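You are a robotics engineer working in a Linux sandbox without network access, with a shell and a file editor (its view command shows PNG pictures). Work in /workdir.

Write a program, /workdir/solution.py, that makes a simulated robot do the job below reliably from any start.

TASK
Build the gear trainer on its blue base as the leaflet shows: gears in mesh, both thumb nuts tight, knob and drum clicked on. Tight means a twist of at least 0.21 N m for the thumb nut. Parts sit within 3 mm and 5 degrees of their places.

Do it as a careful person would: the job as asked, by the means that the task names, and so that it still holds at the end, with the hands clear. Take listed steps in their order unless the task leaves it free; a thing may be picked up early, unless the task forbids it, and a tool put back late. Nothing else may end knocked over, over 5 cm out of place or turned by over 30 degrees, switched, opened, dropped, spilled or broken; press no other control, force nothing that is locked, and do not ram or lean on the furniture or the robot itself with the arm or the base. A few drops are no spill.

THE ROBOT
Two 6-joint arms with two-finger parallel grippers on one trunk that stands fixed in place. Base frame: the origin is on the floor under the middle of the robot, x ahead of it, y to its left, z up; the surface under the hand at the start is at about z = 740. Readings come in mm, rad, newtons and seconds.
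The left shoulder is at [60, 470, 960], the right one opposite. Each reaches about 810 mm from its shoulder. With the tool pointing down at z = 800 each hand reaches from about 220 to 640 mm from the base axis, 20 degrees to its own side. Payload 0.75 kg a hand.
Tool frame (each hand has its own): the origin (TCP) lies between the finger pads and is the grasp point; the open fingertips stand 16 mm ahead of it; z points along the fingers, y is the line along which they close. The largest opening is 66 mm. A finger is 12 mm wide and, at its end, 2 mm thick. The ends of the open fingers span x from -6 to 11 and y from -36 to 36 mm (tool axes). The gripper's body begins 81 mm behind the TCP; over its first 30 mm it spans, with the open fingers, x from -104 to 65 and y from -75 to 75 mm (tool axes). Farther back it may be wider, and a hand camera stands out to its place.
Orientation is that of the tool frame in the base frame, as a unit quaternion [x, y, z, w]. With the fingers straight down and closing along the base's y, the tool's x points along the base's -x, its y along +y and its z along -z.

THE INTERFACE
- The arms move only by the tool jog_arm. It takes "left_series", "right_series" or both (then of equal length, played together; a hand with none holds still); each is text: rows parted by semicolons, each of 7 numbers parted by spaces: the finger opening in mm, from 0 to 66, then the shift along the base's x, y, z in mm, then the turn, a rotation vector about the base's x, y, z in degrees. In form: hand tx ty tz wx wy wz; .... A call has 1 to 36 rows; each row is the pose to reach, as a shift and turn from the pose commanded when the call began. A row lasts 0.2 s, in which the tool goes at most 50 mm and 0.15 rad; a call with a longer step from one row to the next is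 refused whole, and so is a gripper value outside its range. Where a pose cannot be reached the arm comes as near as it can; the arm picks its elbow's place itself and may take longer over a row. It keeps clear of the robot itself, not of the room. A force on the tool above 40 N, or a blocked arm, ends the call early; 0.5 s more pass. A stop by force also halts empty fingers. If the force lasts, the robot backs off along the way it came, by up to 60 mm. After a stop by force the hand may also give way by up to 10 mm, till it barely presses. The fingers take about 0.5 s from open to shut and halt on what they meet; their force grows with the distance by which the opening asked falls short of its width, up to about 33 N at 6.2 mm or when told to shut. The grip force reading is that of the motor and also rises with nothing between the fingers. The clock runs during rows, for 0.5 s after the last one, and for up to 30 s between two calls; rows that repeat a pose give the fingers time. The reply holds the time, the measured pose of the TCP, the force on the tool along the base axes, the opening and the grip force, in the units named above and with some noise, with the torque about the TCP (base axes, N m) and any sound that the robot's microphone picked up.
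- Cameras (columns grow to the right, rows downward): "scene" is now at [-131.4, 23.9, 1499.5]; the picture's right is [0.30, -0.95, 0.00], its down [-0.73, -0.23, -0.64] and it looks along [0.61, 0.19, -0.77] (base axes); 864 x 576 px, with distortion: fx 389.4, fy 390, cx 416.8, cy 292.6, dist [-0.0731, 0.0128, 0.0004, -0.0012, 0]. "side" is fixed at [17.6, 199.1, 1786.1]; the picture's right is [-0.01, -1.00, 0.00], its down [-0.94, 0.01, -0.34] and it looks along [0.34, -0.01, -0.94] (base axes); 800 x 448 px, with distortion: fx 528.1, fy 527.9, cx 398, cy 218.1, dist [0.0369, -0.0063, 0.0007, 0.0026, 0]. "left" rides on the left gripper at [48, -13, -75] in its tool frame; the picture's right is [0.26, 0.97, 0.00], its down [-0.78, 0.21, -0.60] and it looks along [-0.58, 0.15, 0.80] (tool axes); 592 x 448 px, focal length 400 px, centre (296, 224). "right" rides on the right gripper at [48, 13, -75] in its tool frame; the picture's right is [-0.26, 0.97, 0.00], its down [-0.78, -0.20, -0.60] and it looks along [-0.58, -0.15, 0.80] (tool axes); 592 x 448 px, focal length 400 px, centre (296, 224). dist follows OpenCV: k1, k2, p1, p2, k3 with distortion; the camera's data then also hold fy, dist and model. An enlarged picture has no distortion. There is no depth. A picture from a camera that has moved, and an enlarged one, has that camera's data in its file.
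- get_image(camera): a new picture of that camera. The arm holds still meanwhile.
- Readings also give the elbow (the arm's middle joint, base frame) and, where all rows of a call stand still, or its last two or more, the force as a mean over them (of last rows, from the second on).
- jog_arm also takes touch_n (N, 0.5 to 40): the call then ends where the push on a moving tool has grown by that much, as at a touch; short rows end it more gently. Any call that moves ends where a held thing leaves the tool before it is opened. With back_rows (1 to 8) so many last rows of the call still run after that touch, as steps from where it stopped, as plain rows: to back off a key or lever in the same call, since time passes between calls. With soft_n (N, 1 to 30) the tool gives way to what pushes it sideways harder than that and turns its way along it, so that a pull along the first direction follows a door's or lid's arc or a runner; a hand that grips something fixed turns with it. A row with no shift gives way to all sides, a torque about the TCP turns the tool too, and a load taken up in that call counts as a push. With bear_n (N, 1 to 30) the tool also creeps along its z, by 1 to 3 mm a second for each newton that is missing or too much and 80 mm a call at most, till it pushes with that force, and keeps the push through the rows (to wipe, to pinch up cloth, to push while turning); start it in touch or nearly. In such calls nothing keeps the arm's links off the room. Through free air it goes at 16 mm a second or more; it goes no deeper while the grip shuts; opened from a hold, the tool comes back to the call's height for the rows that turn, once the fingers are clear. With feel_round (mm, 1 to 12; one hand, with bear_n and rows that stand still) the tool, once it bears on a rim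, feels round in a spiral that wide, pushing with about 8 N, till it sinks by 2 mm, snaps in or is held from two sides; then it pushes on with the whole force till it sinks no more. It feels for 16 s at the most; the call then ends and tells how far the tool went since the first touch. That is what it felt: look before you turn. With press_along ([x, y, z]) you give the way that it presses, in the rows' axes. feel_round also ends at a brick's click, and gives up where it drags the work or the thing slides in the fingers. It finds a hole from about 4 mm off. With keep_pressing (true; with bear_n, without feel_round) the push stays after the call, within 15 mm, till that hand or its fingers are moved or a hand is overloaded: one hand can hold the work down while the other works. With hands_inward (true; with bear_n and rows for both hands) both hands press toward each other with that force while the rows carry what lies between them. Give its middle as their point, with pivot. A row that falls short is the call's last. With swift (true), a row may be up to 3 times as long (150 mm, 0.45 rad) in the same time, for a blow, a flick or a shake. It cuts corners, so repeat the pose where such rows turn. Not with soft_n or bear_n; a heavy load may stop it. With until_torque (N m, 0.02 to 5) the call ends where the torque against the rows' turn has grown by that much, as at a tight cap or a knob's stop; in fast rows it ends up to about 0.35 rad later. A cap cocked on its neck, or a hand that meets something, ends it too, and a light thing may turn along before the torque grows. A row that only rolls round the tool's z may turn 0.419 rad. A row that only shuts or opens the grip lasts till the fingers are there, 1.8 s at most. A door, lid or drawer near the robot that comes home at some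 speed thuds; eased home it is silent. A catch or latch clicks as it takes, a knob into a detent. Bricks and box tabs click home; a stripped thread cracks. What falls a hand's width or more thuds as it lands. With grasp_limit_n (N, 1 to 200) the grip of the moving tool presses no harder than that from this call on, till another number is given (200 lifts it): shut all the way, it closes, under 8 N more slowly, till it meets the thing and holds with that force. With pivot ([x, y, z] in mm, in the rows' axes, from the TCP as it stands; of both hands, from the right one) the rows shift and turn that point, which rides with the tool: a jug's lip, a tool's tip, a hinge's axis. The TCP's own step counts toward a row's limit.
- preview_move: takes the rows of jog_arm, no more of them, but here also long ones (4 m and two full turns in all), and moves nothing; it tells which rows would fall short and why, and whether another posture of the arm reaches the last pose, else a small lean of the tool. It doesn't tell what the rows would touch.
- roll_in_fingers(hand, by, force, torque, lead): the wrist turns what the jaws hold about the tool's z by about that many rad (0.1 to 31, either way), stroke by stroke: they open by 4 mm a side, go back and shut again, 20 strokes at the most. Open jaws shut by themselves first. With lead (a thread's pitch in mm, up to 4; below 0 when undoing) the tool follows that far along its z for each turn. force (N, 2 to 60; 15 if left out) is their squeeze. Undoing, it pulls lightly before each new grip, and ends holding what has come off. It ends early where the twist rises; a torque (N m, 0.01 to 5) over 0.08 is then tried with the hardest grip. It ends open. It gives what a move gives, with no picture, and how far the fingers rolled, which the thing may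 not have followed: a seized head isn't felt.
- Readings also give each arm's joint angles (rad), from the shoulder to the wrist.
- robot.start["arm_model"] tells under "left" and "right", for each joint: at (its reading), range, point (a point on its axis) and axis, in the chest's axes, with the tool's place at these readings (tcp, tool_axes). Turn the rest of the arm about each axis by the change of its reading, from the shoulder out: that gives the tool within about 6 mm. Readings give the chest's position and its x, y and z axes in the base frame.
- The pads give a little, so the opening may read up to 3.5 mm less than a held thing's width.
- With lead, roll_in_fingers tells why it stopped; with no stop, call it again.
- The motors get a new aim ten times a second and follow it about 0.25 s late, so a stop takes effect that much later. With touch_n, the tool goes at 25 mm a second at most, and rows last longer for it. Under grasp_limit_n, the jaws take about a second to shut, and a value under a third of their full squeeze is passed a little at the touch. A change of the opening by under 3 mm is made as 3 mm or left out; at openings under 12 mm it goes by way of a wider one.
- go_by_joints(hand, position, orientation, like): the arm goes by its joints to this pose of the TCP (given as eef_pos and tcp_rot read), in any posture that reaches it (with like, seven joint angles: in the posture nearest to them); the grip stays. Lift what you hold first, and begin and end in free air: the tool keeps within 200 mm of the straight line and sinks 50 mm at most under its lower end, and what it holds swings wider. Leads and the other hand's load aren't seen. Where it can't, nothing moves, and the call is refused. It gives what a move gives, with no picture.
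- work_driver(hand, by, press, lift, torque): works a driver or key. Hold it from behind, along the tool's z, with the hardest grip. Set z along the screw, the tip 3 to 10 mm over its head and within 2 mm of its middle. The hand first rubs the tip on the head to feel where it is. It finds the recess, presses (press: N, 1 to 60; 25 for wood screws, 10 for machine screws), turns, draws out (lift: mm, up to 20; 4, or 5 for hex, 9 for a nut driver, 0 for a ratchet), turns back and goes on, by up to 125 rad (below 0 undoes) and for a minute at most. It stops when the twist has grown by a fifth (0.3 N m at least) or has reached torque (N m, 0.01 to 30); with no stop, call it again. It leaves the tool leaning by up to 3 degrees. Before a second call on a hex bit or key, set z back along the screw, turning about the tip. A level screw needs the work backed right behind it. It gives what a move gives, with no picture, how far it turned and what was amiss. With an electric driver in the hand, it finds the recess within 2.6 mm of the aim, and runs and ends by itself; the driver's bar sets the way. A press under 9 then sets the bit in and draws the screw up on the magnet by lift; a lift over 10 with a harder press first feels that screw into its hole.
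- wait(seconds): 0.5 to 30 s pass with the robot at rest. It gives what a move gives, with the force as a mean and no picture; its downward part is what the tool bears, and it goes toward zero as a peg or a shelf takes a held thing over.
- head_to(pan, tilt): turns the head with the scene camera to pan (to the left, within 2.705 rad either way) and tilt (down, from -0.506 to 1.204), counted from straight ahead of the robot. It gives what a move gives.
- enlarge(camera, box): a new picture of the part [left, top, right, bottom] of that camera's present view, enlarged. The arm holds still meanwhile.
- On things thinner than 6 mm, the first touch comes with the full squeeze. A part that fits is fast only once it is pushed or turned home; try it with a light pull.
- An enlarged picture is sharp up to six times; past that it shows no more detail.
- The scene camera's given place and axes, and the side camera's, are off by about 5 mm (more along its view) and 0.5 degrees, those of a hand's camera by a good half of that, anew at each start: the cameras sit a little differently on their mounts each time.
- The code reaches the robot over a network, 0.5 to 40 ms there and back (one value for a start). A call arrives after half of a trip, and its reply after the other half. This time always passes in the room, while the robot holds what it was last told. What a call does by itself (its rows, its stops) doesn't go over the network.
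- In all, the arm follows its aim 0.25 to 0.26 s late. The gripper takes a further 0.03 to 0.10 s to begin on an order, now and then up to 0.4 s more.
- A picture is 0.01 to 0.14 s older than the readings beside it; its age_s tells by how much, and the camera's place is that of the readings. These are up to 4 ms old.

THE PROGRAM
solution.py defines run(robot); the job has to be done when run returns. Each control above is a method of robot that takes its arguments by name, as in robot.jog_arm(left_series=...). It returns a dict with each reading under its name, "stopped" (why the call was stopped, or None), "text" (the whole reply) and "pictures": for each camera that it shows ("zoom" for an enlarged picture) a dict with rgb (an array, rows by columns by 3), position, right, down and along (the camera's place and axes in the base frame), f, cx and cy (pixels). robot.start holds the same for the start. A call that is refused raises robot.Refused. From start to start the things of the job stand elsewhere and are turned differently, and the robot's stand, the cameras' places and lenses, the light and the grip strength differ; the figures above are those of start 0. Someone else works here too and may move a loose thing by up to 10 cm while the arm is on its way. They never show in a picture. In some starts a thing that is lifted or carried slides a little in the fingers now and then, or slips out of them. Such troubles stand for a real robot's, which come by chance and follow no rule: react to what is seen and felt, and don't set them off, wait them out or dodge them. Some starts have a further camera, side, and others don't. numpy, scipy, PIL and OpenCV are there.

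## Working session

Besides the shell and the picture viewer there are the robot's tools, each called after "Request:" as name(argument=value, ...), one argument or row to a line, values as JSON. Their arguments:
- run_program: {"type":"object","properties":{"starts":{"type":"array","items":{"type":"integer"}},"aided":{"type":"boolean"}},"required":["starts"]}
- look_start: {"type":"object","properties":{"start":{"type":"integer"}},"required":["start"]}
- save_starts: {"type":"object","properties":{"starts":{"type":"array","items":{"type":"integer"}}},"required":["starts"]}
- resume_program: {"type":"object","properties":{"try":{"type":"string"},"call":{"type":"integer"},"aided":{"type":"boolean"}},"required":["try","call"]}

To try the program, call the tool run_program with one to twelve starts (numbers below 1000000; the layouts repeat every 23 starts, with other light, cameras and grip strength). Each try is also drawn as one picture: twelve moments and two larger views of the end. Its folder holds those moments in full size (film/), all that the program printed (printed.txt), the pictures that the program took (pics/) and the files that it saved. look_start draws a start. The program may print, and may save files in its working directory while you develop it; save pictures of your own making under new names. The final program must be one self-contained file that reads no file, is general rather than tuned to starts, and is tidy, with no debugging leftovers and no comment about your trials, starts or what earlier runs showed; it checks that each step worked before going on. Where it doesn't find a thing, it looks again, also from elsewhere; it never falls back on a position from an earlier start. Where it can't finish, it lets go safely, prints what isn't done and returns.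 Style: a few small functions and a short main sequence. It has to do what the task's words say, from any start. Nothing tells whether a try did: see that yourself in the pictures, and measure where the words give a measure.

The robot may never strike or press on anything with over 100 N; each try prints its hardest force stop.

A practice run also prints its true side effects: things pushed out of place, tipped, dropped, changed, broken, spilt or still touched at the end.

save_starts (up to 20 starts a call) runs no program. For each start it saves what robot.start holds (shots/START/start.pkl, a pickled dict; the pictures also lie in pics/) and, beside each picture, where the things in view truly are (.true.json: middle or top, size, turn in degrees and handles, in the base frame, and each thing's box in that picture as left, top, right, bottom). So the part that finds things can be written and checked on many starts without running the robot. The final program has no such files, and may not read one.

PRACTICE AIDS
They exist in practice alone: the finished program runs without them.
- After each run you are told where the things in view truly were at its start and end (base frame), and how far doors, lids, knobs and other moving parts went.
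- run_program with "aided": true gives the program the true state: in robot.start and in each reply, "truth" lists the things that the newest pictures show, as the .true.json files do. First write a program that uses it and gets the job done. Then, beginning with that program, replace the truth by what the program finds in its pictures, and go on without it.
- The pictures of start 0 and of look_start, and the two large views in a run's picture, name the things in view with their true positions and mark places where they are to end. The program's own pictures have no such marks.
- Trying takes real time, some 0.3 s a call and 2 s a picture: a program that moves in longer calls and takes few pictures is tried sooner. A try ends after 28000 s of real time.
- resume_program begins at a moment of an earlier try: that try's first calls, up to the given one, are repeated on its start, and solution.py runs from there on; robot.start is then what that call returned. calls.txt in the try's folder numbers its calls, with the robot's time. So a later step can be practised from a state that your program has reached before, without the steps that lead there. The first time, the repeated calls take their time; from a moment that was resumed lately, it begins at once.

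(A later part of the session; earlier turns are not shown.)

```bash
cd /workdir; cat src/c_vision.py src/d_bench.py
```

```text
# ---------------------------------------------------------------- seeing

VIVID = ("blue", "brass", "red", "green")       # grey and black change much with gloss


def ramp(values, low, high):
    return np.clip((values - low) / (high - low), 0, 1)


class View:
    """A picture with its camera's pose, and the maps that shapes are matched against."""

    def __init__(self, picture, frame, table_colour=None):
        self.rgb, self.frame, self.table_colour = picture["rgb"].astype(np.float32), frame, table_colour
        if table_colour is None:
            some = self.rgb[::4, ::4].reshape(-1, 3)
            self.table_colour = np.median(some[some.sum(1) >= np.percentile(some.sum(1), 75)], axis=0) + 6
        self.f, self.centre = picture["f"], np.array([picture["cx"], picture["cy"]])
        self.size = np.array(self.rgb.shape[1::-1])
        self.tone = cv2.GaussianBlur(np.sqrt(self.rgb + 8) * 16, (0, 0), 0.7)
        self.maps = {}

    @property
    def eye(self):
        return self.frame[:3, 3]

    def pixels(self, points):
        seen = (points - self.eye) @ self.frame[:3, :3]
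        return seen[..., :2] / np.maximum(seen[..., 2:], 1) * self.f + self.centre

    def at_height(self, pixels, height):
        flat = (np.asarray(pixels, float) - self.centre) / self.f
        rays = np.concatenate([flat, np.ones_like(flat[..., :1])], -1) @ self.frame[:3, :3].T
        return self.eye + rays * (height - self.eye[2]) / np.minimum(rays[..., 2:], -0.01)

    def inside(self, pixels, border=3):
        return ((pixels > border) & (pixels < self.size - 1 - border)).all(-1)

    def scale(self, point):
        """Pixels to the millimetre at a point."""
        return self.f / max((point - self.eye) @ self.frame[:3, 2], 20)

    def directions(self, blur):
        """Edge directions as doubled-angle vectors: of length 1 on an edge, 0 on a plain surface."""
        if blur not in self.maps:
            tone = cv2.GaussianBlur(self.tone, (0, 0), max(blur * 0.6, 0.5))
            gx, gy = (cv2.Sobel(tone, -1, *order) / 8 for order in ((1, 0), (0, 1)))
            xx, yy, xy = (gx * gx).sum(2), (gy * gy).sum(2), (gx * gy).sum(2)
            doubled = np.dstack([xx - yy, 2 * xy]) / (xx + yy + 9 / max(blur, 1))[..., None]
            self.maps[blur] = cv2.GaussianBlur(doubled, (0, 0), max(blur * 0.6, 0.3))
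        return self.maps[blur]

    def colour(self, name):
        """How much each pixel has the named colour, judged against the colour of the table."""
        if name not in self.maps:
            tint = np.log((cv2.GaussianBlur(self.rgb, (0, 0), 1.2) + 6) / np.float32(self.table_colour))
            r, g, b = tint.transpose(2, 0, 1)
            bare = np.float32((abs(b - r) < 0.09) & (abs(r - g) < 0.06) & (abs(r) < 0.4))
            cool = b - r - cv2.blur(bare * (b - r), (151, 151)) / (cv2.blur(bare, (151, 151)) + 0.02)
            self.maps.update({
                "blue": ramp(b - r, 0.45, 0.65) * ramp(b - g, 0.1, 0.2),
                "brass": ramp(g - b, 0.15, 0.35) * ramp(r - g, -0.1, 0) * ramp(r - g, 0.45, 0.3),
                "red": ramp(r - g, 0.35, 0.6),
                "green": ramp(g - r, 0.25, 0.5) * ramp(g - b, 0, 0.12),
                "black": ramp(np.maximum(r, b), -0.75, -1.05) * ramp(g, -0.75, -1.05),
                "grey": ramp(cool, 0.025, 0.08) * ramp(cool, 0.55, 0.4) * ramp(r, -1.1, -0.75),
            })
        return self.maps[name]


def camera_frame(picture):
    axes = Rotation.from_matrix(np.c_[picture["right"], picture["down"], picture["along"]])
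    return pose(axes.as_matrix(), picture["position"])


def sample(image, pixels):
    pixels = np.asarray(pixels, np.float32)
    grid = pixels.reshape(len(pixels), -1, 2)
    values = cv2.remap(image, grid[..., 0], grid[..., 1], cv2.INTER_LINEAR, borderMode=cv2.BORDER_REPLICATE)
    return values.reshape(pixels.shape[:-1] + image.shape[2:])


def pierce(planes, starts, rays):
    """Where rays enter and leave a convex solid, in ray lengths. They miss it if they leave first."""
    slope = rays @ planes[:, :3].T
    meets = -(planes[:, 3] + starts @ planes[:, :3].T) / np.where(abs(slope) < 1e-9, 1e-9, slope)
    return np.where(slope <= -1e-9, meets, 0).max(-1), np.where(slope > -1e-9, meets, np.inf).min(-1)


def hidden(eye, points, things, margin=0.0):
    """Which of the points the things hide from the eye."""
    result = np.zeros(len(points), bool)
    for thing in things:
        back = inv(thing.frame)
        start = apply(back, eye)
        rays = apply(back, points) - start
        for planes in thing.shape.solids:
            enters, leaves = pierce(planes - (0, 0, 0, margin), start, rays)
            result |= (enters < leaves) & (enters < 1 - (2.5 + margin) / norm(rays, axis=1))
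    return result


def showing(view, thing, samples, blockers):
    """Those of a thing's samples (each begins with a point in the thing's frame) that a view shows."""
    samples = samples[view.inside(view.pixels(apply(thing.frame, samples[:, 0])))]
    points = apply(thing.frame, samples[:, 0])
    return samples[~(hidden(view.eye, points, [thing]) | hidden(view.eye, points, blockers, 0.7))]


def outline_of(shape, eye):
    """The points and tangents of a shape's edges and sides, and whether they face the eye."""
    points, tangents, one, other = shape.edges.transpose(1, 0, 2)
    facing = np.einsum("nij,nj->ni", shape.edges[:, 2:], unit(eye - points))
    upper = (facing[:, 0] > facing[:, 1]) == (facing.sum(1) > 0)        # which side of a chamfer is the outline
    share = np.where(facing.min(1) > 0, abs(one[:, 2]), upper)[:, None]
    pieces = [np.stack([points - shape.bevels[:, None] * (share * one + (1 - share) * other), tangents], 1)]
    shown = [facing.max(1) > 0.08]
    for (foot, radius, height), sign in product(shape.rods, (-1, 1)):
        towards = (eye - foot) * (1, 1, 0)
        cos = radius / max(norm(towards), radius)
        out = unit(towards) * cos + sign * np.cross(Z, unit(towards)) * np.sqrt(1 - cos * cos)
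        count = int(height * min(norm(towards) / norm(eye - foot), 0.67) + 0.1)         # few if seen end on
        heights = np.linspace(1.3, height - 1.3, count)[:, None] * Z
        pieces.append(np.stack(np.broadcast_arrays(foot + out * radius + heights, Z), 1))
        shown.append(np.full(len(heights), cos < 0.8))
    return np.concatenate(pieces), np.concatenate(shown)


def contour(view, thing, blockers):
    """The points and tangents of the edges that a thing shows, in its own frame."""
    edges, shown = outline_of(thing.shape, apply(inv(thing.frame), view.eye))
    return showing(view, thing, edges[shown], blockers)


def colour_pixels(view, thing, blockers):
    """The pixels at which a thing should show its colour."""
    spots, eye = thing.shape.spots, apply(inv(thing.frame), view.eye)
    spots = spots[(spots[:, 1] * unit(eye - spots[:, 0])).sum(1) > 0.25]
    return view.pixels(apply(thing.frame, showing(view, thing, spots, blockers)[:, 0]))


def project_edges(view, edges, frame):
    """Each edge sample's point, its pixel and the edge's normal in the picture."""
    points = apply(frame, edges[:, 0])
    pixels = view.pixels(points)
    along = unit(view.pixels(apply(frame, edges[:, 0] + 0.1 * edges[:, 1])) - pixels)
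    return points, pixels, along @ [[0, 1], [-1, 0]]


def nearest_edges(view, pixels, normals, reach):
    """How far along each normal the picture's best edge lies, and how clear that edge is."""
    offsets = np.arange(-int(2 * reach) - 3, int(2 * reach) + 4)
    lines = pixels[:, None] + offsets[:, None] * normals[:, None]
    along = normals[:, None] @ [[0, 1], [-1, 0]]
    one, middle, other = (sample(view.tone, lines + k * along) for k in (-1, 0, 1))
    mean = (one + middle + other) / 3
    slope = norm(mean[:, 2:] - mean[:, :-2], axis=2) / 2
    aslant = norm(other - one, axis=2)[:, 2:-2] / 2
    before, here, after = slope[:, :-2], slope[:, 1:-1], slope[:, 2:]
    peaks = (here > before) & (here >= after) & (here > 1.5 * aslant)
    clear = peaks * here ** 2 / (here ** 2 + 16)
    places = offsets[2:-2] + np.clip((before - after) / np.minimum(2 * (before + after - 2 * here), -1e-6), -1, 1)
    best = (clear * here ** 0.3 * np.exp(-(places / reach) ** 2 / 2)).argmax(1)
    rows = np.arange(len(pixels))
    return places[rows, best], clear[rows, best]


def spread(sigmas, axes=np.eye(3)):
    """The covariance of a pose that is known to sigmas (mm and degrees) along the given axes."""
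    both = np.kron(np.eye(2), axes[:3, :3])
    return both @ np.diag(np.r_[sigmas[:3], rad(sigmas[3:])] ** 2) @ both.T


@dataclass
class Match:
    thing: Thing
    score: float            # 1 if all edges are where the shape has them
    doubt: np.ndarray = None
    count: int = 0          # of the edge samples in view

    @property
    def evidence(self):
        """What speaks for the match, less what speaks against it. Unlike the score, it grows with the detail."""
        return self.score * (self.count + 10) - 0.4 * self.count


def slide(view, thing, span, blockers=()):
    """Slides a thing's outline and colour over the picture, by up to span mm, to where they fit best."""
    edges, spots = contour(view, thing, blockers), colour_pixels(view, thing, blockers)
    if len(edges) < 12:
        return Match(thing, -1.0)
    edges = edges[np.linspace(0, len(edges) - 1, min(len(edges), 160)).astype(int)]
    points, pixels, normals = project_edges(view, edges, thing.frame)
    scale = view.scale(points.mean(0))
    blur = 2 if span * scale < 30 else 3
    line = np.linspace(-span, span, 2 * int(np.ceil(span * scale / blur)) + 1)
    shifts = np.stack(np.meshgrid(line, line), -1).reshape(-1, 2)
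    doubled = np.c_[normals[:, 0] ** 2 - normals[:, 1] ** 2, 2 * normals.prod(1)].astype(np.float32)
    scores = np.einsum("nsk,nk->s", sample(view.directions(blur), pixels[:, None] + shifts * scale), doubled)
    scores /= len(edges) + 10
    if len(spots) > 3:
        lacking = 1 - sample(view.colour(thing.shape.colour), spots[:, None] + shifts * scale).mean(0)
        scores *= 1 - lacking * (0.7 if thing.shape.colour in VIVID else 0.3)
    frame = shift(*view.frame[:3, :2] @ shifts[scores.argmax()]) @ thing.frame
    return Match(replace(thing, frame=frame), scores.max())


def fit(views, thing, doubt, blockers=(), prior=None, reaches=(5, 3, 2, 1.5, 1.2)):
    """Refines a thing's pose by the edges in the views. doubt is the prior's covariance, about its heart."""
    prior = prior or thing
    about, spring = prior.heart, inv(doubt)
    for k, reach in enumerate(np.repeat(reaches, 2)):
        if k % 4 == 0:
            shown = [(view, edges) for view in views if len(edges := contour(view, thing, blockers)) > 8]
        if not shown:
            return Match(thing, 0.0, doubt)
        slopes, errors, clears = [], [], []
        for view, edges in shown:
            points, pixels, normals = project_edges(view, edges, thing.frame)
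            error, clear = nearest_edges(view, pixels, normals, reach)
            depth = (points - view.eye) @ view.frame[:3, 2:3]
            push = np.c_[normals * view.f, -((pixels - view.centre) * normals).sum(1)] @ view.frame[:3, :3].T / depth
            slopes.append(np.c_[push, np.cross(points - about, push)])
            errors.append(error)
            clears.append(clear)
        slope, error, clear = map(np.concatenate, (slopes, errors, clears))
        step, pull = np.zeros(6), spring @ step_between(thing.frame, prior.frame, about)
        for width in (reach, reach * 0.6, reach * 0.5):
            weighted = slope.T * clear / (1 + ((error - slope @ step) / width) ** 2) ** 2 / (4 * reach)
            step = np.linalg.solve(weighted @ slope + spring, weighted @ error + pull)
        thing = replace(thing, frame=nudged(thing.frame, step, about))
    score = np.sum(clear * np.exp(-((error - slope @ step) / 1.5) ** 2)) / (len(error) + 10)
    return Match(thing, score, inv(weighted @ slope + spring), len(error))


def share_of(colours, view, thing, blockers):
    """How much of a thing shows in any of the colours."""
    pixels = colour_pixels(view, thing, blockers)
    return sample(sum(map(view.colour, colours)), pixels).mean() if len(pixels) > 3 else 0


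def with_colour(view, match, blockers):
    """The match, with a lower score as far as the thing's colour is missing."""
    share = share_of([match.thing.shape.colour], view, match.thing, blockers)
    return replace(match, score=match.score * ramp(share, 0.1, 0.55))


def has_its_colour(view, match, blockers):
    """Whether a match is of no strange colour and, unless its edges leave no doubt, of its own."""
    own = {match.thing.shape.colour} & set(VIVID)
    return (share_of(set(VIVID) - own, view, match.thing, blockers) < 0.25
            and (not own or match.score > 0.55 or share_of(own, view, match.thing, blockers) > 0.4))


def ranked(matches):
    return sorted(matches, key=lambda match: -match.score)


def best(matches):
    return ranked(matches)[0]


def scattered(view, thing, doubt):
    """Guesses at a pose that differ in their turn and in their distance from the eye, as far as these are in doubt."""
    degrees, ray = np.degrees(np.sqrt(np.trace(doubt[3:, 3:]))), unit(thing.heart - view.eye)
    steps = np.random.default_rng(0).multivariate_normal(np.zeros(6), 1.5 * doubt, int(25 + 6 * degrees) * (degrees > 2))
    return [thing] + [replace(thing, frame=nudged(thing.frame, np.r_[ray * (ray @ step[:3]), step[3:]], thing.heart))
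                      for step in steps]


def lookalikes(thing):
    """A thing, and the poses that are easily taken for its own: a gear a little turned, the bridge one hole on."""
    changes = [np.eye(4)]
    if thing.shape is BRIDGE:
        changes += [shift(0, y, 0) for y in (-PITCH, PITCH)]
    elif thing.shape in GEARS:
        changes += [spin(Z, degrees) for degrees in range(3, thing.shape.period, 3)]
    return [replace(thing, frame=thing.frame @ change) for change in changes]


def flipped(thing):
    return replace(thing, frame=thing.frame @ shift(0, 0, thing.shape.corners[:, 2].max()) @ spin(X, 180))


def likeliest(view, guesses, span, blockers, favour=1.0):
    """The guess that can be slid to the best fit. The first one's score is multiplied by favour."""
    scores = np.array([slide(view, guess, span, blockers).score for guess in guesses])
    scores[0] *= favour
    return guesses[scores.argmax()]


# ---------------------------------------------------------------- the bench

SURE, LIKELY = 0.55, 0.35                       # scores of matches
WORKTOP = np.array([(-250, -520), (330, 440)])  # the trainer's part of the table, from its bolted base


class Failed(Exception):
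    """A step didn't work."""


def top_at(things, points):
    """The height of the highest thing over each of the points, or of the table."""
    heights = np.full(points.shape[:-1], TABLE)
    for thing in things:
        back = inv(thing.frame)
        for planes in thing.shape.solids:
            enters, leaves = pierce(planes, apply(back, points * (1, 1, 0) + 2000 * Z), -back[:3, 2])
            heights = np.where(enters < leaves, np.maximum(heights, 2000 - enters), heights)
    return heights


def lying(shape, tilt, heading, place):
    """A thing at rest on a level surface, with its heart over the given place on that surface."""
    frame = spin(Z, heading) @ spin(X, tilt)
    x, y, _ = apply(frame, shape.heart)
    return Thing(shape, shift(*place - np.array([x, y, apply(frame, shape.corners)[:, 2].min()])) @ frame, True)


def on_ray(view, thing, pixel):
    """The thing shifted level, so that its heart shows at the pixel."""
    return replace(thing, frame=shift(*view.at_height(pixel, thing.heart[2]) - thing.heart) @ thing.frame)


def settle(view, match, blockers, floor=None):
    """Makes a rough match exact: finds a gear's teeth, then fits the pose near to how it lies."""
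    height = match.thing.heart[2] if floor is None else floor
    thing = on_ray(view, replace(match.thing, frame=shift(0, 0, height - match.thing.heart[2]) @ match.thing.frame),
                   view.pixels(match.thing.heart))
    level = thing.tilt < 1 or thing.tilt > 179
    doubt = spread([6, 6, 1, 1, 1, 8] if level else [6, 6, 3, 8, 8, 10])
    if thing.shape in GEARS:
        thing = fit([view], thing, doubt, blockers, reaches=(6, 4)).thing if not level else thing
        return fit([view], best(slide(view, turned, 2.5, blockers) for turned in lookalikes(thing)).thing, doubt, blockers)
    return best(fit([view], guess, doubt, blockers) for guess in lookalikes(thing))


def overlaps(thing, others):
    """Whether a thing would stand inside one of the others."""
    points = apply(thing.frame, (thing.shape.spots[:, 0] + thing.shape.heart) / 2)
    return any(norm(thing.heart - other.heart) < 15 or any(
        (np.c_[apply(inv(other.frame), points), np.ones(len(points))] @ planes.T < -1).all(1).any()
        for planes in other.shape.solids) for other in others)


def disc(width):
    return cv2.getStructuringElement(cv2.MORPH_ELLIPSE, [int(width) | 1] * 2)


def outlines(mask):
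    return cv2.findContours(mask, cv2.RETR_EXTERNAL, cv2.CHAIN_APPROX_NONE)[0]


def blobs(view, colour, known=()):
    """The middle, long axis and length (pixels) of each patch of a colour that isn't on a known thing."""
    scale = view.scale(view.at_height(view.size / 2, TABLE))
    mask = (view.colour(colour) > 0.4).astype(np.uint8)
    for thing in known:
        for piece in thing.shape.pieces:
            hull = cv2.convexHull(np.clip(view.pixels(apply(thing.frame, piece)), -9999, 9999).astype(np.int32))
            cv2.polylines(cv2.fillConvexPoly(mask, hull, 0), [hull], True, 0, int(2 * scale) + 1)
    mask = cv2.morphologyEx(cv2.morphologyEx(mask, cv2.MORPH_OPEN, disc(2.5 * scale)), cv2.MORPH_CLOSE, disc(3 * scale))
    mask = cv2.drawContours(mask, outlines(mask), -1, 1, -1)
    for outline in outlines(cv2.morphologyEx(mask, cv2.MORPH_OPEN, disc((13 if colour == "grey" else 7) * scale))):
        middle, sides, degrees = cv2.minAreaRect(outline)
        degrees += 90 * (sides[1] > sides[0])
        yield np.array(middle), np.array([np.cos(rad(degrees)), np.sin(rad(degrees))]), max(sides)


def recognise(view, shape, blob, floor, blockers, may_lean):
    """How well, and in which pose, a shape that rests at the floor's height explains a patch of colour."""
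    pixel, axis, length = blob
    ends = view.at_height([pixel, pixel + axis], floor)
    across = np.degrees(np.arctan2(*(ends[1] - ends[0])[1::-1])) + 90
    length, size = length / view.scale(ends[0]), np.ptp(shape.spots[:, 0], axis=0).max()
    span = 35 if shape is BRIDGE else max(12, (length - size) / 2)
    found = Match(None, 0.0)
    leans = [tilt for tilt in range(18, 180, 18) if may_lean and abs(np.subtract(shape.tilts, tilt)).min() > 8]
    for tilt in (*shape.tilts, *leans * (shape is not BRIDGE)) if 0.45 * size < length < size + 75 else ():
        headings = (across + np.arange(-6, 7, 2) if shape is BRIDGE else range(0, 360, 15) if tilt % 180
                    else range(0, 18, 6) if shape.period else [0])
        guesses = [on_ray(view, lying(shape, tilt, heading, floor * Z), pixel) for heading in headings]
        rough = ranked(slide(view, guess, span, blockers) for guess in guesses)
        match = best(with_colour(view, settle(view, match, blockers, guesses[0].heart[2]), blockers)
                     for match in rough[:2])
        trust = (0.9 if tilt and shape not in GEARS else 1) * (0.9 if tilt in leans else 1)
        found = best([found, replace(match, score=match.score * trust)])
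        if found.score > 0.6 and tilt:
            break
    return found


class Bench:
    """What is known about the things on the table, in the frame that the scene camera gives."""

    def __init__(self, robot, arms):
        self.robot, self.arms, self.things = robot, arms, []
        self.ghosts = []            # things that a close look didn't bear out
        self.correction = np.eye(4)
        self.whole = self.table_colour = self.base = self.rack = None

    def find_fixtures(self):
        """Finds the base, turning the head if need be, and then the rack and the leaflet beside it."""
        for pan in (0.0, 0.5, -0.5, None):
            self.whole = self.robot.get_image(camera="scene")["pictures"]["scene"]
            self.table_colour = np.percentile(self.whole["rgb"][200:330, 330:530], 65, axis=(0, 1))
            if self.find_base():
                break
            if pan is None:
                raise Failed("the blue base isn't to be seen")
            self.robot.head_to(pan=pan, tilt=0.85)
        self.rack = self.find_fixture(RACK, (46, 285), (60, 60, 20), 40)
        self.find_fixture(LEAFLET, (215, 30), (150, 330, 300), 110)

    def zoom(self, middle, half):
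        """An enlarged scene picture that holds a box standing on the table."""
        corners = np.array(list(product((-1, 1), (-1, 1), (0, 1)))) * half + (*middle[:2], TABLE)
        view = View(self.whole, self.correction @ camera_frame(self.whole))
        flat = (view.pixels(corners) - view.centre) / view.f
        bend = self.whole.get("dist", [0])[0] * np.minimum((flat ** 2).sum(1, keepdims=True), 1.5)
        pixels = np.clip(flat * (1 + bend) * view.f + view.centre, 0, view.size).astype(int)
        picture = self.robot.enlarge(camera="scene", box=[*pixels.min(0).tolist(), *pixels.max(0).tolist()])
        picture = picture["pictures"]["zoom"]
        return View(picture, self.correction @ camera_frame(picture), self.table_colour)

    def bare_table(self, view):
        """The colour of the table round the base."""
        points = apply(self.base.frame, [(x, y, 0) for x in range(-120, 121, 15) for y in range(-180, 181, 15)])
        points = points[view.inside(view.pixels(points)) & ~hidden(view.eye, points, self.things, 8)]
        return np.median(sample(view.rgb, view.pixels(points)[None])[0], axis=0) + 6

    def find_base(self):
        """Finds the base, and corrects the scene camera's pose by the base's size and levelness."""
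        whole = View(self.whole, camera_frame(self.whole), self.table_colour)
        places = [whole.at_height(pixel, TABLE + PLATE) for pixel, _, length in blobs(whole, "blue") if length > 50]
        for place in sorted(places, key=lambda place: norm(place - (450, 0, TABLE)))[:4]:
            view = self.zoom(place, (70, 170, 90))
            rough = best(slide(view, lying(BASE, 0, heading, place - PLATE * Z), 25) for heading in range(-30, 31, 2))
            match = fit([view], rough.thing, spread([20, 20, 20, 0.5, 0.5, 5]), reaches=(8, 5, 3, 2, 1.5, 1.2))
            if match.score > 0.4:
                seen = match.thing.frame
                level = pose(turn_between(seen[:3, 2], Z) @ seen[:3, :3], view.at_height(view.pixels(seen[:3, 3]), TABLE))
                self.correction = level @ inv(seen)
                self.base, view.frame = Thing(BASE, level), self.correction @ view.frame
                self.things.append(self.base)
                self.table_colour = self.bare_table(view)
                break
        return self.base

    def find_fixture(self, shape, near, half, span):
        place = apply(self.base.frame, (*near, 0))
        view = self.zoom(place + (half[0] - 60) * X, np.add(half, (40, 40, 0)))
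        guesses = [Thing(shape, self.base.frame @ shift(*near, 0) @ spin(Z, heading)) for heading in range(-12, 13, 2)]
        rough = best(slide(view, guess, span, [self.base]) for guess in guesses)
        match = settle(view, rough, [self.base], guesses[0].heart[2])
        self.things.append(match.thing)
        return match.thing

    def on_worktop(self, points, margin):
        flat = apply(inv(self.base.frame), points)[..., :2]
        return ((flat > WORKTOP[0] + margin) & (flat < WORKTOP[1] - margin)).all(-1)

    def besides(self, thing):
        return [other for other in self.things if other is not thing]

    def loose(self, shape=None):
        return [thing for thing in self.things if thing.loose and shape in (None, thing.shape)]

    def missing(self, shape):
        return shape.count - sum(thing.shape is shape for thing in self.things)

    def survey(self):
        """Looks for the missing parts in the scene camera's pictures."""
        y = self.base.frame[1, 3]
        self.search([self.zoom((x, y + aside), (140, 165, 70)) for x in (340, 610) for aside in (-310, 0, 310)])

    def search(self, views, blockers=(), bars=(SURE, LIKELY)):
        """Adds the missing parts that the views show, the clearest first."""
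        for least, colour in product(bars, ("brass", "red", "green", "black", "grey")):
            known = [thing for thing in self.things if thing.shape.deck is None or (thing.shape, colour) == (RACK, "grey")]
            wanted = any(shape.colour == colour and self.missing(shape) for shape in PARTS)
            patches = [(view, blob) for view in views if wanted for blob in blobs(view, colour, [*known, *blockers])]
            matches = []
            for view, blob in sorted(patches, key=lambda patch: abs(patch[1][0] / patch[0].size - 0.5).max()):
                matches += self.explain(view, blob, colour, [*self.things, *blockers], least < SURE)
                self.accept(matches, SURE)
            self.accept(matches, least)

    def explain(self, view, blob, colour, blockers, may_lean):
        """The matches of the missing parts with a patch of colour."""
        place = view.at_height(blob[0], TABLE)
        covers = [thing for thing in self.things if hidden(view.eye, place[None], [thing], 1)[0]]
        if not self.on_worktop(place, -50) or any(thing.shape.colour == colour for thing in covers):
            return []
        decks = [thing for thing in covers if thing.shape.deck]
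        floors = [TABLE] + [TABLE + thing.shape.deck for thing in decks]
        matches = [(recognise(view, shape, blob, floor, blockers, may_lean), floor) for floor in floors
                   for shape in PARTS if shape.colour == colour and self.missing(shape)]
        return [match for match, floor in matches if match.thing and top_at(decks, match.thing.heart) > floor - 1
                and self.on_worktop(match.thing.heart, -30 if match.thing.shape in GEARS else 2)]

    def accept(self, matches, least):
        for match in ranked(matches):
            if (match.score > least and self.missing(match.thing.shape)
                    and not overlaps(match.thing, self.things + self.ghosts * int(least < SURE))):
                self.things.append(match.thing)
                match.thing.score = match.score  #dev
```

```bash
cd /workdir; cat src/e_arm.py src/f_plan.py
```

```text
# ---------------------------------------------------------------- an arm

UPPER_ARM, FOREARM, HAND, KINK = 305.85, 300.0, 199.75, 0.19595
DOWN = pose(np.diag([-1.0, 1.0, -1.0]))
WIDE = 66.0
TIP = np.array([3.4, 0, 16.2])                                  # the middle of the fingertips, in the tool frame
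STIFFNESS = np.array([43, 265, 227, 10.4, 37, 10.4]) * 1000     # of the joints, in N mm to the radian
END_STOPS = np.array([3, 1.212, 3.05, 3, 2.15, 3])              # joint angles that are never commanded past
LOWEST = np.array([-2.9, -1.7, 0.2 + KINK, -2, 0.2, -2.85])     # the joint angles that it works between
HIGHEST = np.array([2.9, 1.205, 3, 2, 2.1, 2.85])
FIXED = spread([0.05, 0.05, 0.05, 0.02, 0.02, 0.02])
ASKEW = spread([8, 8, 10, 10, 10, 10])
WANDER = spread([0.5, 0.5, 0.5, 0.15, 0.15, 0.15])              # what joint offsets don't explain of the tool's pose
PLAY = block_diag(np.diag(rad([0.4, 0.4, 0.4, 1.5, 1.5, 1.5]) ** 2), 4 * np.eye(3), WANDER)    # in a strange posture


def shoulder(hand):
    return np.array([60.0, -470.0 * SIDE[hand], 960.0])


def forward(hand, joints, about=None):
    """The tool's pose at the joint angles, and the shift and turn that each joint gives to a point."""
    roll, frame, points, axes = SIDE[hand] * Z, pose(place=shoulder(hand)), [], []
    links = zip((roll, Y, Y, roll, Y, roll), joints + (0, KINK, -KINK, 0, 0, 0), (0, UPPER_ARM, FOREARM, 0, 0, HAND))
    for axis, turned, length in links:
        points.append(frame[:3, 3])
        axes.append(frame[:3, :3] @ axis)
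        frame = frame @ pose(turn(axis * turned)) @ shift(0, 0, length)
    about = frame[:3, 3] if about is None else about
    return frame, np.c_[np.cross(axes, about - np.array(points)), axes].T


def inverse(hand, tools):
    """The joint angles for tool poses. The elbow comes out nearly straight where they are out of reach."""
    x, y, z = (tools[..., :3, 3] - HAND * tools[..., :3, 2] - shoulder(hand)).T
    cos = np.clip((x * x + y * y + z * z - UPPER_ARM ** 2 - FOREARM ** 2) / (2 * UPPER_ARM * FOREARM), -1, 0.995)
    swing, bend = np.arctan2(y, x), np.arccos(cos)
    dip = np.arctan2(np.hypot(x, y), z) - np.arctan2(FOREARM * np.sin(bend), UPPER_ARM + FOREARM * cos)
    forearm = Rotation.from_euler("ZY", np.stack([swing, dip + bend], -1)).as_matrix()
    wrist = (forearm.swapaxes(-1, -2) @ tools[..., :3, :3]).T
    joints = [swing, dip - KINK, bend + KINK, np.arctan2(wrist[2, 1], wrist[2, 0]),
              np.arccos(np.clip(wrist[2, 2], -1, 1)), np.arctan2(wrist[1, 2], -wrist[0, 2])]
    return np.stack(joints, -1) * np.array([SIDE[hand], 1, 1, SIDE[hand], 1, SIDE[hand]])


def aim_for(hand, joints, heading, force=(0, 0, 0)):
    """The pose to command so that the joints arrive, in spite of their sag and friction, and push with a force."""
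    tool, slopes = forward(hand, joints)
    levers = forward(hand, joints, apply(tool, -110 * Z))[1][2] / 1000
    sag = levers * (0, 45, 30, 170, -50, 0)
    friction = np.array([1.8, max(-35 * levers[1] - 3, 9), 5.1, 1, 2.3, 0.5])
    aim = joints + (sag + friction * heading) / 1000 + force @ slopes[:3] / STIFFNESS
    return forward(hand, np.minimum(aim, END_STOPS))[0]


def finger_sections(gap):
    """The cross sections of both fingers at the tip, the knuckle and the root."""
    sections = [(-1.6, 8.4, 0, 1.85, 16.2), (-18.2, 18.2, 4.5, 23.1, -32.5), (-25, 25, 5, 25, -62)]
    finger = np.array([[(x0, y0, z), (x1, y0, z), (x1, y1, z), (x0, y1, z)] for x0, x1, y0, y1, z in sections])
    return [(finger + gap / 2 * Y) * (1, side, 1) for side in (-1, 1)]


def fingers_shape(gap):
    shape = Shape("fingers")
    for tip, knuckle, root in finger_sections(gap):
        inward = -np.sign(tip[2, 1]) * Y
        shape.line(tip[0], knuckle[0], inward, inward, 1.5).line(tip[0], tip[1], inward, inward, 0.8)
        shape.line(tip[2], knuckle[2], X, X, 1.5).line(tip[1], tip[2], X, X, 0.5).solid(np.r_[tip, knuckle, root])
    return shape


def between(start, end, shares):
    step = step_between(start, end, start[:3, 3])
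    return [nudged(start, step * share, start[:3, 3]) for share in shares]


def eased(count):
    return np.sin(np.arange(1, count + 1) / count * np.pi / 2) ** 2


class Arm:
    """Moves one arm in the bench's frame. Its camera keeps a Kalman estimate of the readings' errors."""

    def __init__(self, robot, hand):
        self.robot, self.hand, side = robot, hand, SIDE[hand]
        self.errors = np.zeros(15)          # joint offsets, shift of the bench, and what is left at the tool
        self.doubt = block_diag(np.diag(rad([0.8, 0.8, 0.8, 2.5, 2.5, 2.5]) ** 2), 144 * np.eye(3), WANDER)
        axes = [[-0.256 * side, -0.776, -0.576], [0.967, -0.206 * side, -0.153 * side], [0, -0.596, 0.803]]
        self.mount = pose(Rotation.from_matrix(axes).as_matrix(), (48, 13 * side, -74.5))
        self.opening, self.load = WIDE, None            # a held thing's frame is given in the tool frame
        self.joints, self.snaps = None, []              # snaps: where the tool was when one was heard
        self.read(robot.start)
        self.aim = self.heading = self.unsure = None
        self.reset_aim()

    def reset_aim(self):
        """Takes the commanded pose to be the one that holds the arm where it is."""
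        self.heading, self.unsure = np.zeros(6), 100.0
        self.aim = aim_for(self.hand, self.joints, self.heading)

    def read(self, reply):
        self.reply = reply
        place, quaternion = self.reading("eef_pos"), self.reading("tcp_rot")
        joints = inverse(self.hand, pose(Rotation.from_quat(quaternion).as_matrix(), place))
        kept = 1.0 if self.joints is None else np.exp(-norm(joints - self.joints) / 0.25)
        fading = np.r_[np.ones(9), np.full(6, min(kept, 0.97))]
        self.joints, self.errors = joints, self.errors * fading
        self.doubt = self.doubt * np.outer(fading, fading)
        self.doubt[9:, 9:] += (1 - fading[-1] ** 2) * WANDER
        if any("snap" in line for line in reply.get("text", "").splitlines() if line.startswith("heard")):
            self.snaps.append(self.tool[:3, 3])

    def reading(self, name):
        return np.array(self.reply[f"{self.hand}_{name}"])

    @property
    def tool(self):
        tool = shift(*self.errors[6:9]) @ forward(self.hand, self.joints + self.errors[:6])[0]
        return nudged(tool, self.errors[9:], tool[:3, 3])

    @property
    def gap(self):
        return float(self.reading("finger_gap"))

    @property
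    def roll(self):
        """The wrist's last joint, in degrees clockwise as seen from above."""
        return np.degrees(SIDE[self.hand] * (self.joints[5] + self.errors[5]))

    @property
    def held(self):
        return replace(self.load, frame=self.tool @ self.load.frame)

    def joints_for(self, tools):
        tools = np.array(tools)
        tools[..., :3, :3] = turn(-self.errors[12:]) @ tools[..., :3, :3]
        tools[..., :3, 3] -= self.errors[6:9] + self.errors[9:12]
        return inverse(self.hand, tools) - self.errors[:6]

    def jog(self, aims, **options):
        """Plays commanded poses as rows. Tells whether they ran to their end."""
        for first in range(0, len(aims), 22):
            batch = aims[first:first + 22]
            steps = [step_between(self.aim, aim, self.aim[:3, 3]) for aim in batch]
            rows = "; ".join(" ".join(f"{v:.3f}" for v in (self.opening, *s[:3], *np.degrees(s[3:]))) for s in steps)
            self.read(self.robot.jog_arm(**{f"{self.hand}_series": rows}, **options))
            self.aim = batch[-1]
            halted = self.reply["stopped"] or "out of reach" in self.reply["text"]
            if halted:
                self.reset_aim()
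            if self.load and self.gap < 5:
                name, self.load = self.load.shape.name, None
                raise Failed(f"the {name} slipped out of the fingers")
            if halted:
                return False
        return True

    def follow(self, tools, force=None, **options):
        """Runs through poses. Without a force the way is free, so a miss is put down to the aim."""
        aims, first = [self.aim], self.joints
        last = first
        for joints in self.joints_for(tools):
            moves = abs(joints - last) > (0.0006, 0.001, 0.002, 0.002, 0.002, 0.002)
            self.heading, last = np.where(moves, np.sign(joints - last), self.heading), np.where(moves, joints, last)
            aim = aim_for(self.hand, joints, self.heading, np.zeros(3) if force is None else force)
            step = step_between(aims[-1], aim, aims[-1][:3, 3])
            count = int(max(norm(step[:3]) / 48, norm(step[3:]) / 0.14)) + 1
            aims += between(aims[-1], aim, np.arange(1, count + 1) / count)
        heading = self.heading  #dev
        done = self.jog(aims[1:] + aims[-1:], **options)
        miss = step_between(tools[-1], self.tool, tools[-1][:3, 3])
        note("move", self.hand, "free" if force is None else force, "miss", miss * (1, 1, 1, 57.3, 57.3, 57.3), "q", (joints - self.joints) * 1000, "hd", heading.astype(int), "F", self.reading("contact_force"), "gap", self.reading("finger_gap"), self.reply["stopped"] or "", level=2)  #dev
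        record(self.hand, first, joints, inverse(self.hand, aim), self.joints, heading, force is None, self.reading('contact_force'), self.reading('ft_torque'), self.load and self.load.shape.name, len(aims), miss, self.unsure)  #dev
        if done and force is None and (joints < END_STOPS).all() and joints[2] > LOWEST[2] - 0.05:
            self.unsure += 0.2 + (norm(joints - first) / 0.3) ** 2
            self.unsure /= 1 + self.unsure
            self.aim = nudged(self.aim, self.unsure * miss, self.aim[:3, 3])
        return done

    def move(self, target, pace=20.0, force=None, **options):
        """Goes straight to a pose, by pace mm to a row."""
        step = step_between(self.tool, target, self.tool[:3, 3])
        count = int(max(norm(step[:3]) / pace, norm(step[3:]) / 0.07)) + 2
        return self.follow(between(self.tool, target, eased(count)), force, **options)

    def set_fingers(self, opening, **options):
        self.opening = min(opening, WIDE)
        self.jog([self.aim] * 3, **options)

    def view(self):
        picture = self.robot.get_image(camera=self.hand)["pictures"][self.hand]
        return View(picture, self.tool @ self.mount)

    def blockers(self):
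        fingers = Thing(fingers_shape(self.gap), self.tool)
        return [fingers, self.held] if self.load else [fingers]

    def find_mount(self, views):
        """Finds how the camera sits on the hand, by the outline of the open fingers."""
        fingers = Thing(fingers_shape(self.gap), np.eye(4))
        fingers.shape.solids = []
        for view in views:
            view.frame = self.mount
        guesses = [replace(fingers, frame=shift(*self.mount[:3, 2] * farther)) for farther in range(-12, 13, 3)]
        doubt = spread([4, 4, 4, 0.3, 0.3, 0.3])
        match = best(fit(views, slide(view, guess, 10).thing, doubt, prior=fingers, reaches=(8, 5, 3, 2, 1.2))
                     for view, guess in product(views, guesses))
        note("mount", self.hand, match.score, match.thing.frame[:3, 3])  #dev
        self.mount = inv(match.thing.frame) @ self.mount

    def slopes(self, point):
        """How a point that rides with the tool shifts and turns with each of the errors."""
        lever = np.eye(6)
        lever[:3, 3:] = np.cross(np.eye(3), point - self.tool[:3, 3]).T
        joints = forward(self.hand, self.joints + self.errors[:6], point - self.errors[6:9])[1]
        return np.c_[joints, np.eye(6, 3), lever]

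    def locate(self, view, thing, doubt, others, span=0.0):
        """Finds a thing in this hand's view, allowing for the doubt about its pose and about the tool's."""
        view.frame, slopes = self.tool @ self.mount, self.slopes(thing.heart)
        own, blockers = slopes @ self.doubt @ slopes.T, self.blockers() + [other for other in others if other is not thing]
        span = max(span, 2.5 * np.sqrt(np.trace((own + doubt)[:3, :3])))
        guesses = scattered(view, thing, own + doubt if doubt is ASKEW else own)
        rough = ranked(slide(view, guess, span, blockers) for guess in guesses)
        reaches = (10, 6, 4, 2, 1.5, 1.2)[0 if span > 8 else 2:]
        match = best(fit([view], start.thing, own + doubt, blockers, thing, reaches) for start in rough[:5])
        note("sight", self.hand, thing.shape.name, "span", span, "rough", rough[0].score, "score", match.score, "n", match.count, "tilt", match.thing.tilt, "off", step_between(thing.frame, match.thing.frame, thing.heart) * (1, 1, 1, 57.3, 57.3, 57.3), picture=(view, [match.thing], blockers))  #dev
        return match

    def learn(self, view, thing, doubt, match):
        """Corrects the tool's pose by where a thing was found. Gives the thing as it is then seen."""
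        tool, slopes = self.tool, self.slopes(thing.heart)
        expected = slopes @ self.doubt @ slopes.T + doubt
        gain = self.doubt @ slopes.T @ inv(expected)
        self.errors = self.errors + gain @ step_between(match.thing.frame, thing.frame, thing.heart)
        self.doubt = self.doubt - gain @ (expected - match.doubt) @ gain.T
        view.frame = self.tool @ self.mount
        return replace(thing, frame=self.tool @ inv(tool) @ match.thing.frame)

    def sight(self, view, thing, doubt, others, least=0.28):
        """Finds a thing and corrects the tool's pose by it. The match lacks a thing if it's poor."""
        match = self.locate(view, thing, doubt, others)
        return replace(match, thing=self.learn(view, thing, doubt, match) if match.score > least else None)

    def take_bearing(self, view, things):
        """Corrects the tool's pose by the base, and by the fitted bridge if little of the base shows."""
        for mark in (thing for thing in things if thing.shape in (BASE, BRIDGE) and not thing.loose):
            doubt = FIXED if mark.shape is BASE else 60 * FIXED
            match = self.sight(view, mark, doubt, things)
            if match.count > 90:
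                if match.score < 0.5:       # the arm may be much farther off than thought
                    self.doubt = self.doubt + PLAY
                    if not self.sight(view, mark, doubt, things, max(match.score, 0.25) + 0.2).thing:
                        self.doubt = self.doubt - PLAY
                return

    def find_part(self, view, guesses, doubt, others, span):
        """Finds a part near one of its guessed poses, also if it's upside down or askew. Gives it as seen, or None."""
        blockers = others + self.blockers()
        guess = likeliest(view, guesses, max(0.6 * span, 3), blockers, 1.1)
        ways, found = [guess, flipped(guess)][:1 + (180 in guess.shape.tilts)], []
        for leeway, least in ((doubt, 0.45 if guess.shape is BRIDGE else 0.33), (ASKEW, 0.55)):
            for way in ways if all(match.score < 0.45 for match, *_ in found) else ():
                match = self.locate(view, way, leeway, others, span)
                if match.score > (least if way is guess else max(least, 0.5)) and has_its_colour(view, match, blockers):
                    found.append((match, way, leeway))
        if found:
            match, way, leeway = max(found, key=lambda entry: entry[0].evidence + 12 * (entry[1] is guess))
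            return self.learn(view, way, leeway, match)

    def sight_load(self, view, others):
        """Checks how the held thing sits in the fingers, and finds it again if it has slid. Tells if it was seen."""
        held, blockers, tip = self.held, self.blockers()[:1] + others, apply(self.tool, TIP)
        snug = spread([0.15, 0.1, 0.15, 0.25, 0.3, 3], self.tool)
        match = fit([view], held, snug, blockers)
        first = match.score  #dev
        if match.score < 0.5 and held.shape in GEARS:
            held = likeliest(view, lookalikes(held), 3, blockers, 1.1)
            match = best([match, fit([view], held, snug, blockers)])
        for degrees in (0, -8, 8, -16, 16, -24, 24)[:1 if match.score > 0.5 else None]:
            guess = replace(held, frame=nudged(held.frame, np.r_[0, 0, 0, self.tool[:3, 1] * rad(degrees)], tip))
            slid = fit([view], slide(view, guess, 10, blockers).thing, spread([3, 0.4, 3, 1.5, 5, 4], self.tool),
                       blockers, guess, (8, 5, 3, 2, 1.5, 1.2))
            tipped = angle(held.frame[:3, 2], slid.thing.frame[:3, 2])
            match = best([match, replace(slid, score=slid.score - 0.1 - tipped / 350)])
        note("load", self.hand, held.shape.name, "first", first, "score", match.score, "off (tool)", np.kron(np.eye(2), self.tool[:3, :3].T) @ step_between(held.frame, match.thing.frame, held.heart) * (1, 1, 1, 57.3, 57.3, 57.3), picture=(view, [match.thing], blockers))  #dev
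        if match.score > 0.2:
            self.load = replace(held, frame=inv(self.tool) @ match.thing.frame)
        return match.score > 0.2


# ---------------------------------------------------------------- planning

def surface(corners, gap):
    """Points all over a four-sided patch."""
    a, b, c, d = np.asarray(corners, float)
    u, v = (np.linspace(0, 1, int(length / gap) + 2) for length in (max(norm(b - a), norm(c - d)), norm(d - a)))
    u, v = (grid.reshape(-1, 1) for grid in np.meshgrid(u, v))
    return (a * (1 - u) + b * u) * (1 - v) + (d * (1 - u) + c * u) * v


@cache
def hand_points(gap):
    """Points on the fingertips, and points on the rest of the hand."""
    tips, rest = [], []
    for tip, knuckle, root in finger_sections(gap):
        middle = (tip + knuckle) / 2
        for points, one, other, pitch in ((tips, tip, middle, 4), (rest, middle, knuckle, 10), (rest, knuckle, root, 12)):
            points += [surface([one[k - 1], one[k], other[k], other[k - 1]], pitch) for k in range(4)]
    for low, high in (((-38, -75, -125), (38, 75, -81)), ((31, -30, -92), (65, 30, -58)),
                      ((-104, -25, -150), (-38, 25, -90)), ((-35, -35, -230), (35, 35, -125))):
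        grid = np.stack(np.meshgrid(*map(np.linspace, low, high, np.subtract(high, low) // 16 + 2)), -1).reshape(-1, 3)
        rest.append(grid[((grid == low) | (grid == high)).any(1)])
    return [np.unique(np.concatenate(points).round(1), axis=0).astype(np.float32) for points in (tips, rest)]


class Relief:
    """The heights of all that stands on the bench, widened a little and widened much."""
    CORNER, SIZE = np.array([50, -850]), np.array([950, 1700])

    def __init__(self, things):
        heights = np.full(self.SIZE, TABLE, np.float32)
        heights[:140] = 835                 # the robot's own deck
        for thing in things:
            cells = self.cells(apply(thing.frame, thing.shape.corners))
            patch = tuple(slice(low, high + 1) for low, high in zip(cells.min(0), cells.max(0)))
            points = np.dstack([*np.mgrid[patch] + self.CORNER[:, None, None], heights[patch]])
            heights[patch] = np.maximum(heights[patch], top_at([thing], points))
        self.maps = [cv2.dilate(heights, disc(width)) for width in (7, 17)]

    def cells(self, points):
        return np.clip((points[..., :2] - self.CORNER + 0.5).astype(np.int32), 0, self.SIZE - 1)

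    def over(self, frames, points, wide=True, level=False):
        """For each frame, by how much the points that ride with it (or the table under them) are above everything."""
        result = []
        for batch in np.array_split(np.float32(frames), len(frames) // 1000 + 1):
            placed = np.float32(points) @ batch[:, :3, :3].swapaxes(1, 2) + batch[:, None, :3, 3]
            cells = self.cells(placed)
            result.append(((TABLE if level else placed[..., 2]) - self.maps[wide][cells[..., 0], cells[..., 1]]).min(1))
        return np.concatenate(result)

    def room(self, tools, gap):
        tips, rest = hand_points(round(gap))
        return np.minimum(self.over(tools, tips, False), self.over(tools, rest) - 3)


def strain(arm, tools, leeway=0.0):
    """How awkward each pose is for the arm, or infinity where it can't work in it."""
    joints = arm.joints_for(tools)
    _, q2, q3, q4, q5, q6 = joints.T
    bend, lean = q3 - KINK, np.arccos(np.clip(-tools[:, 2, 2], -1, 1))
    able = ((joints > LOWEST - leeway) & (joints < HIGHEST + leeway)).all(1)
    cost = (30 * ramp(bend, 0.45, 0.2) + 2 * ramp(bend, 0.9, 0.4) ** 2 + (lean / 0.6) ** 2 + 0.3 * q4 ** 2 + 0.1 * q6 ** 2
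            + 14 * ramp(q2, 1.1, 1.205) ** 2 + 3 * ramp(q5, 0.6, 0.2) + 2 * ramp(abs(q6), 2.4, 2.85)
            + 2 * ramp(-tools[:, 2, 0], 0.25, 0.8))
    return np.where(able, cost, np.inf)


def rate(arm, tools, relief, gap):
    """The cost of working at each pose with the fingers that far open."""
    cost = np.full(len(tools), np.inf)
    able = (abs(tools[:, 2, 1]) < 0.52) & (tools[:, 2, 2] < -0.36)
    if not able.any():
        return cost
    cost[able] = strain(arm, tools[able]) + (tools[able, 2, 1] / 0.22) ** 2
    able = np.isfinite(cost)
    cost[able] += np.where(relief.room(tools[able], gap) > 0.3, 0, np.inf)
    return cost


@dataclass(eq=False)
class Grip:
    tool: np.ndarray        # in the part's frame
    width: float
    cost: float
    final: bool             # whether the part can be fitted in this grip


@cache
def grips(shape):
    """The ways to pinch a part, but for turns about its axis."""
    result = []
    pitches = range(-50, 51, 10) if shape is BRIDGE else range(-100, 101, 5) if shape in GEARS else range(-180, 180, 5)
    for (y, z, reach, width), pitch, roll in product(shape.holds, pitches, (0, -7, 7) if shape is BRIDGE else [0]):
        sin, cos = np.sin(rad(pitch)), np.cos(rad(pitch))
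        reach = reach if cos > 0 else min(reach, shape.corners[:, 2].max() - z - 1.5)
        aside, deeper = 3.5 * np.clip(2.3 * sin * cos, -1, 1), 4 * sin ** 4
        lower = (reach - (5 - abs(aside)) * abs(sin) - deeper * abs(cos) - 0.2 * abs(roll)) * np.clip(2.5 * cos, -1, 1)
        tool = (shift(0, y, z - lower) @ spin(Z, 90) @ spin(X, roll) @ spin(Y, pitch) @ DOWN
                @ shift(*aside * X + deeper * Z - TIP))
        result.append(Grip(tool, width, (y / 20) ** 2 + abs(roll) / 3, abs(y) < 50))
    return result


def alike(shape, frame, fine=True):
    """The frames that differ from a part's by a turn that doesn't matter to the fingers."""
    turns = (0, 180) if shape is BRIDGE else range(0, 360, 5 if fine else 30)
    if shape is not BRIDGE and abs(frame[2, 2]) < 0.98:
        frame = frame @ spin(Z, np.degrees(np.arctan2(-frame[2, 0], frame[2, 1])))
        turns = np.add.outer((0, 180), range(-30, 31, 10) if fine else [0]).ravel()
    return np.array([frame @ spin(Z, degrees) for degrees in turns])


def rate_grips(choices, shape, frames, relief, slack):
    """The cost of each choice of arm and grip for each frame of a part, and its tool pose for the first frame."""
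    turned = [alike(shape, frame, len(frames) == 1) for frame in frames]
    starts, first, turned = np.cumsum([0, *map(len, turned[:-1])]), turned[0], np.concatenate(turned)
    costs = np.array([rate(arm, turned @ grip.tool, relief, min(grip.width + slack, WIDE)) + grip.cost / 2
                      for arm, grip in choices])
    tools = [first[cost[:len(first)].argmin()] @ grip.tool for cost, (_, grip) in zip(costs, choices)]
    return np.minimum.reduceat(costs, starts, axis=1).T, tools


def resting_places(bench, shape, relief, rack=True):
    """Frames in which a part can be put down for a new grip, and how risky each is."""
    places = apply(bench.base.frame, list(product(range(-195, 140, 45), range(-405, 370, 45), [0]))) * (1, 1, 0)
    steady = shape.tilts[:2] if shape in GEARS else shape.tilts
    ways = [lying(shape, tilt, heading, TABLE * Z).frame for tilt in steady
            for heading in (range(0, 180, 30) if shape is BRIDGE else range(0, 360, 45) if tilt % 180 else [0])]
    frames = np.array([shift(*place) @ way for way in ways for place in places])
    frames = frames[[bench.on_worktop(apply(frame, shape.corners), 35).all() for frame in frames]]
    frames = frames[relief.over(frames, shape.points * 1.2 - 0.2 * shape.heart, level=True) >= 0]
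    risks = np.where(frames[:, 2, 2] > 0.99, 8.0 * (shape in GEARS), 3.0)
    if shape in GEARS and rack:
        holes = np.array([bench.rack.frame @ shift(x, y, 6) for x, y in RACK_HOLES])
        holes = holes[relief.over(holes, shape.points[shape.points[:, 2] > 17]) > 0]
        frames, risks = np.r_[frames, holes], np.r_[risks, np.zeros(len(holes))]
    return frames, risks


def pick_costs(arms, thing, things):
    """For each choice of arm and grip: the cost of picking a thing up, the tool's pose and the fingers' slack."""
    choices = list(product(arms, grips(thing.shape)))
    relief = Relief([other for other in things if other is not thing or not thing.overhangs])
    (wide, wide_tools), (narrow, narrow_tools) = (rate_grips(choices, thing.shape, [thing.frame], relief, slack)
                                                  for slack in (18, 9))
    return np.minimum(wide, narrow + 3)[0], [(one, 18) if roomy else (other, 9) for one, other, roomy
                                             in zip(wide_tools, narrow_tools, (wide <= narrow + 3)[0])]


@dataclass
class Leg:
    """One pick, and where the part then goes."""
    thing: Thing
    arm: Arm
    grip: Grip
    tool: np.ndarray
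    slack: float
    target: np.ndarray
    cost: float
    last: bool


def plan(bench, thing, goal, later=None):
    """The first leg of the cheapest way to bring a part to its goal, with up to three changes of grip.

    If later lists what will be built before the part's turn, it's only brought to where it can wait.
    """
    shape = thing.shape
    choices = list(product(bench.arms, grips(shape)))
    picks, approaches = pick_costs(bench.arms, thing, bench.things)
    relief = Relief(bench.besides(thing) + (later or []))
    fits = 1.5 * rate_grips(choices, shape, [goal], relief, 6)[0] + [0 if grip.final else np.inf for _, grip in choices]
    onward, targets = fits + (0 if later is None else np.inf), goal[None]
    if np.isfinite(picks.min()) and (picks + onward).min() > 14:
        frames, risks = resting_places(bench, shape, relief)
        stops = rate_grips(choices, shape, frames, relief, 22)[0]
        after = (stops + fits).min(1) + risks + 10
        for _ in range(2):
            after = np.minimum(after, (stops + (stops + after[:, None]).min(0)).min(1) + risks + 10)
        onward, targets = np.r_[onward, stops + after[:, None]], np.r_[targets, frames]
    total = picks + onward
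    target, choice = np.unravel_index(total.argmin(), total.shape)
    return Leg(thing, *choices[choice], *approaches[choice], targets[target], total.min(), target == 0)


def in_the_way(bench, thing):
    """A loose neighbour that keeps the hands from a thing, or None."""
    near = sorted((other for other in bench.loose() if other is not thing), key=lambda other: norm(other.heart - thing.heart))
    for count in range(min(len(near), 4) + 1):
        if np.isfinite(pick_costs(bench.arms, thing, [t for t in bench.things if t not in near[:count]])[0].min()):
            return near[count - 1] if count else None


def shut_in_by(bench, part):
    """The loose things of other kinds that the hands could hardly get at once a part is fitted."""
    for thing in bench.loose():
        if thing.shape is not part.shape and norm(thing.heart - part.heart) < 320:
            fixed = [other for other in bench.things if other is thing or not other.loose]
            after = pick_costs(bench.arms, thing, fixed + [part])[0].min()
            if after > 9 and after > pick_costs(bench.arms, thing, fixed)[0].min() + 3:
                yield thing
```

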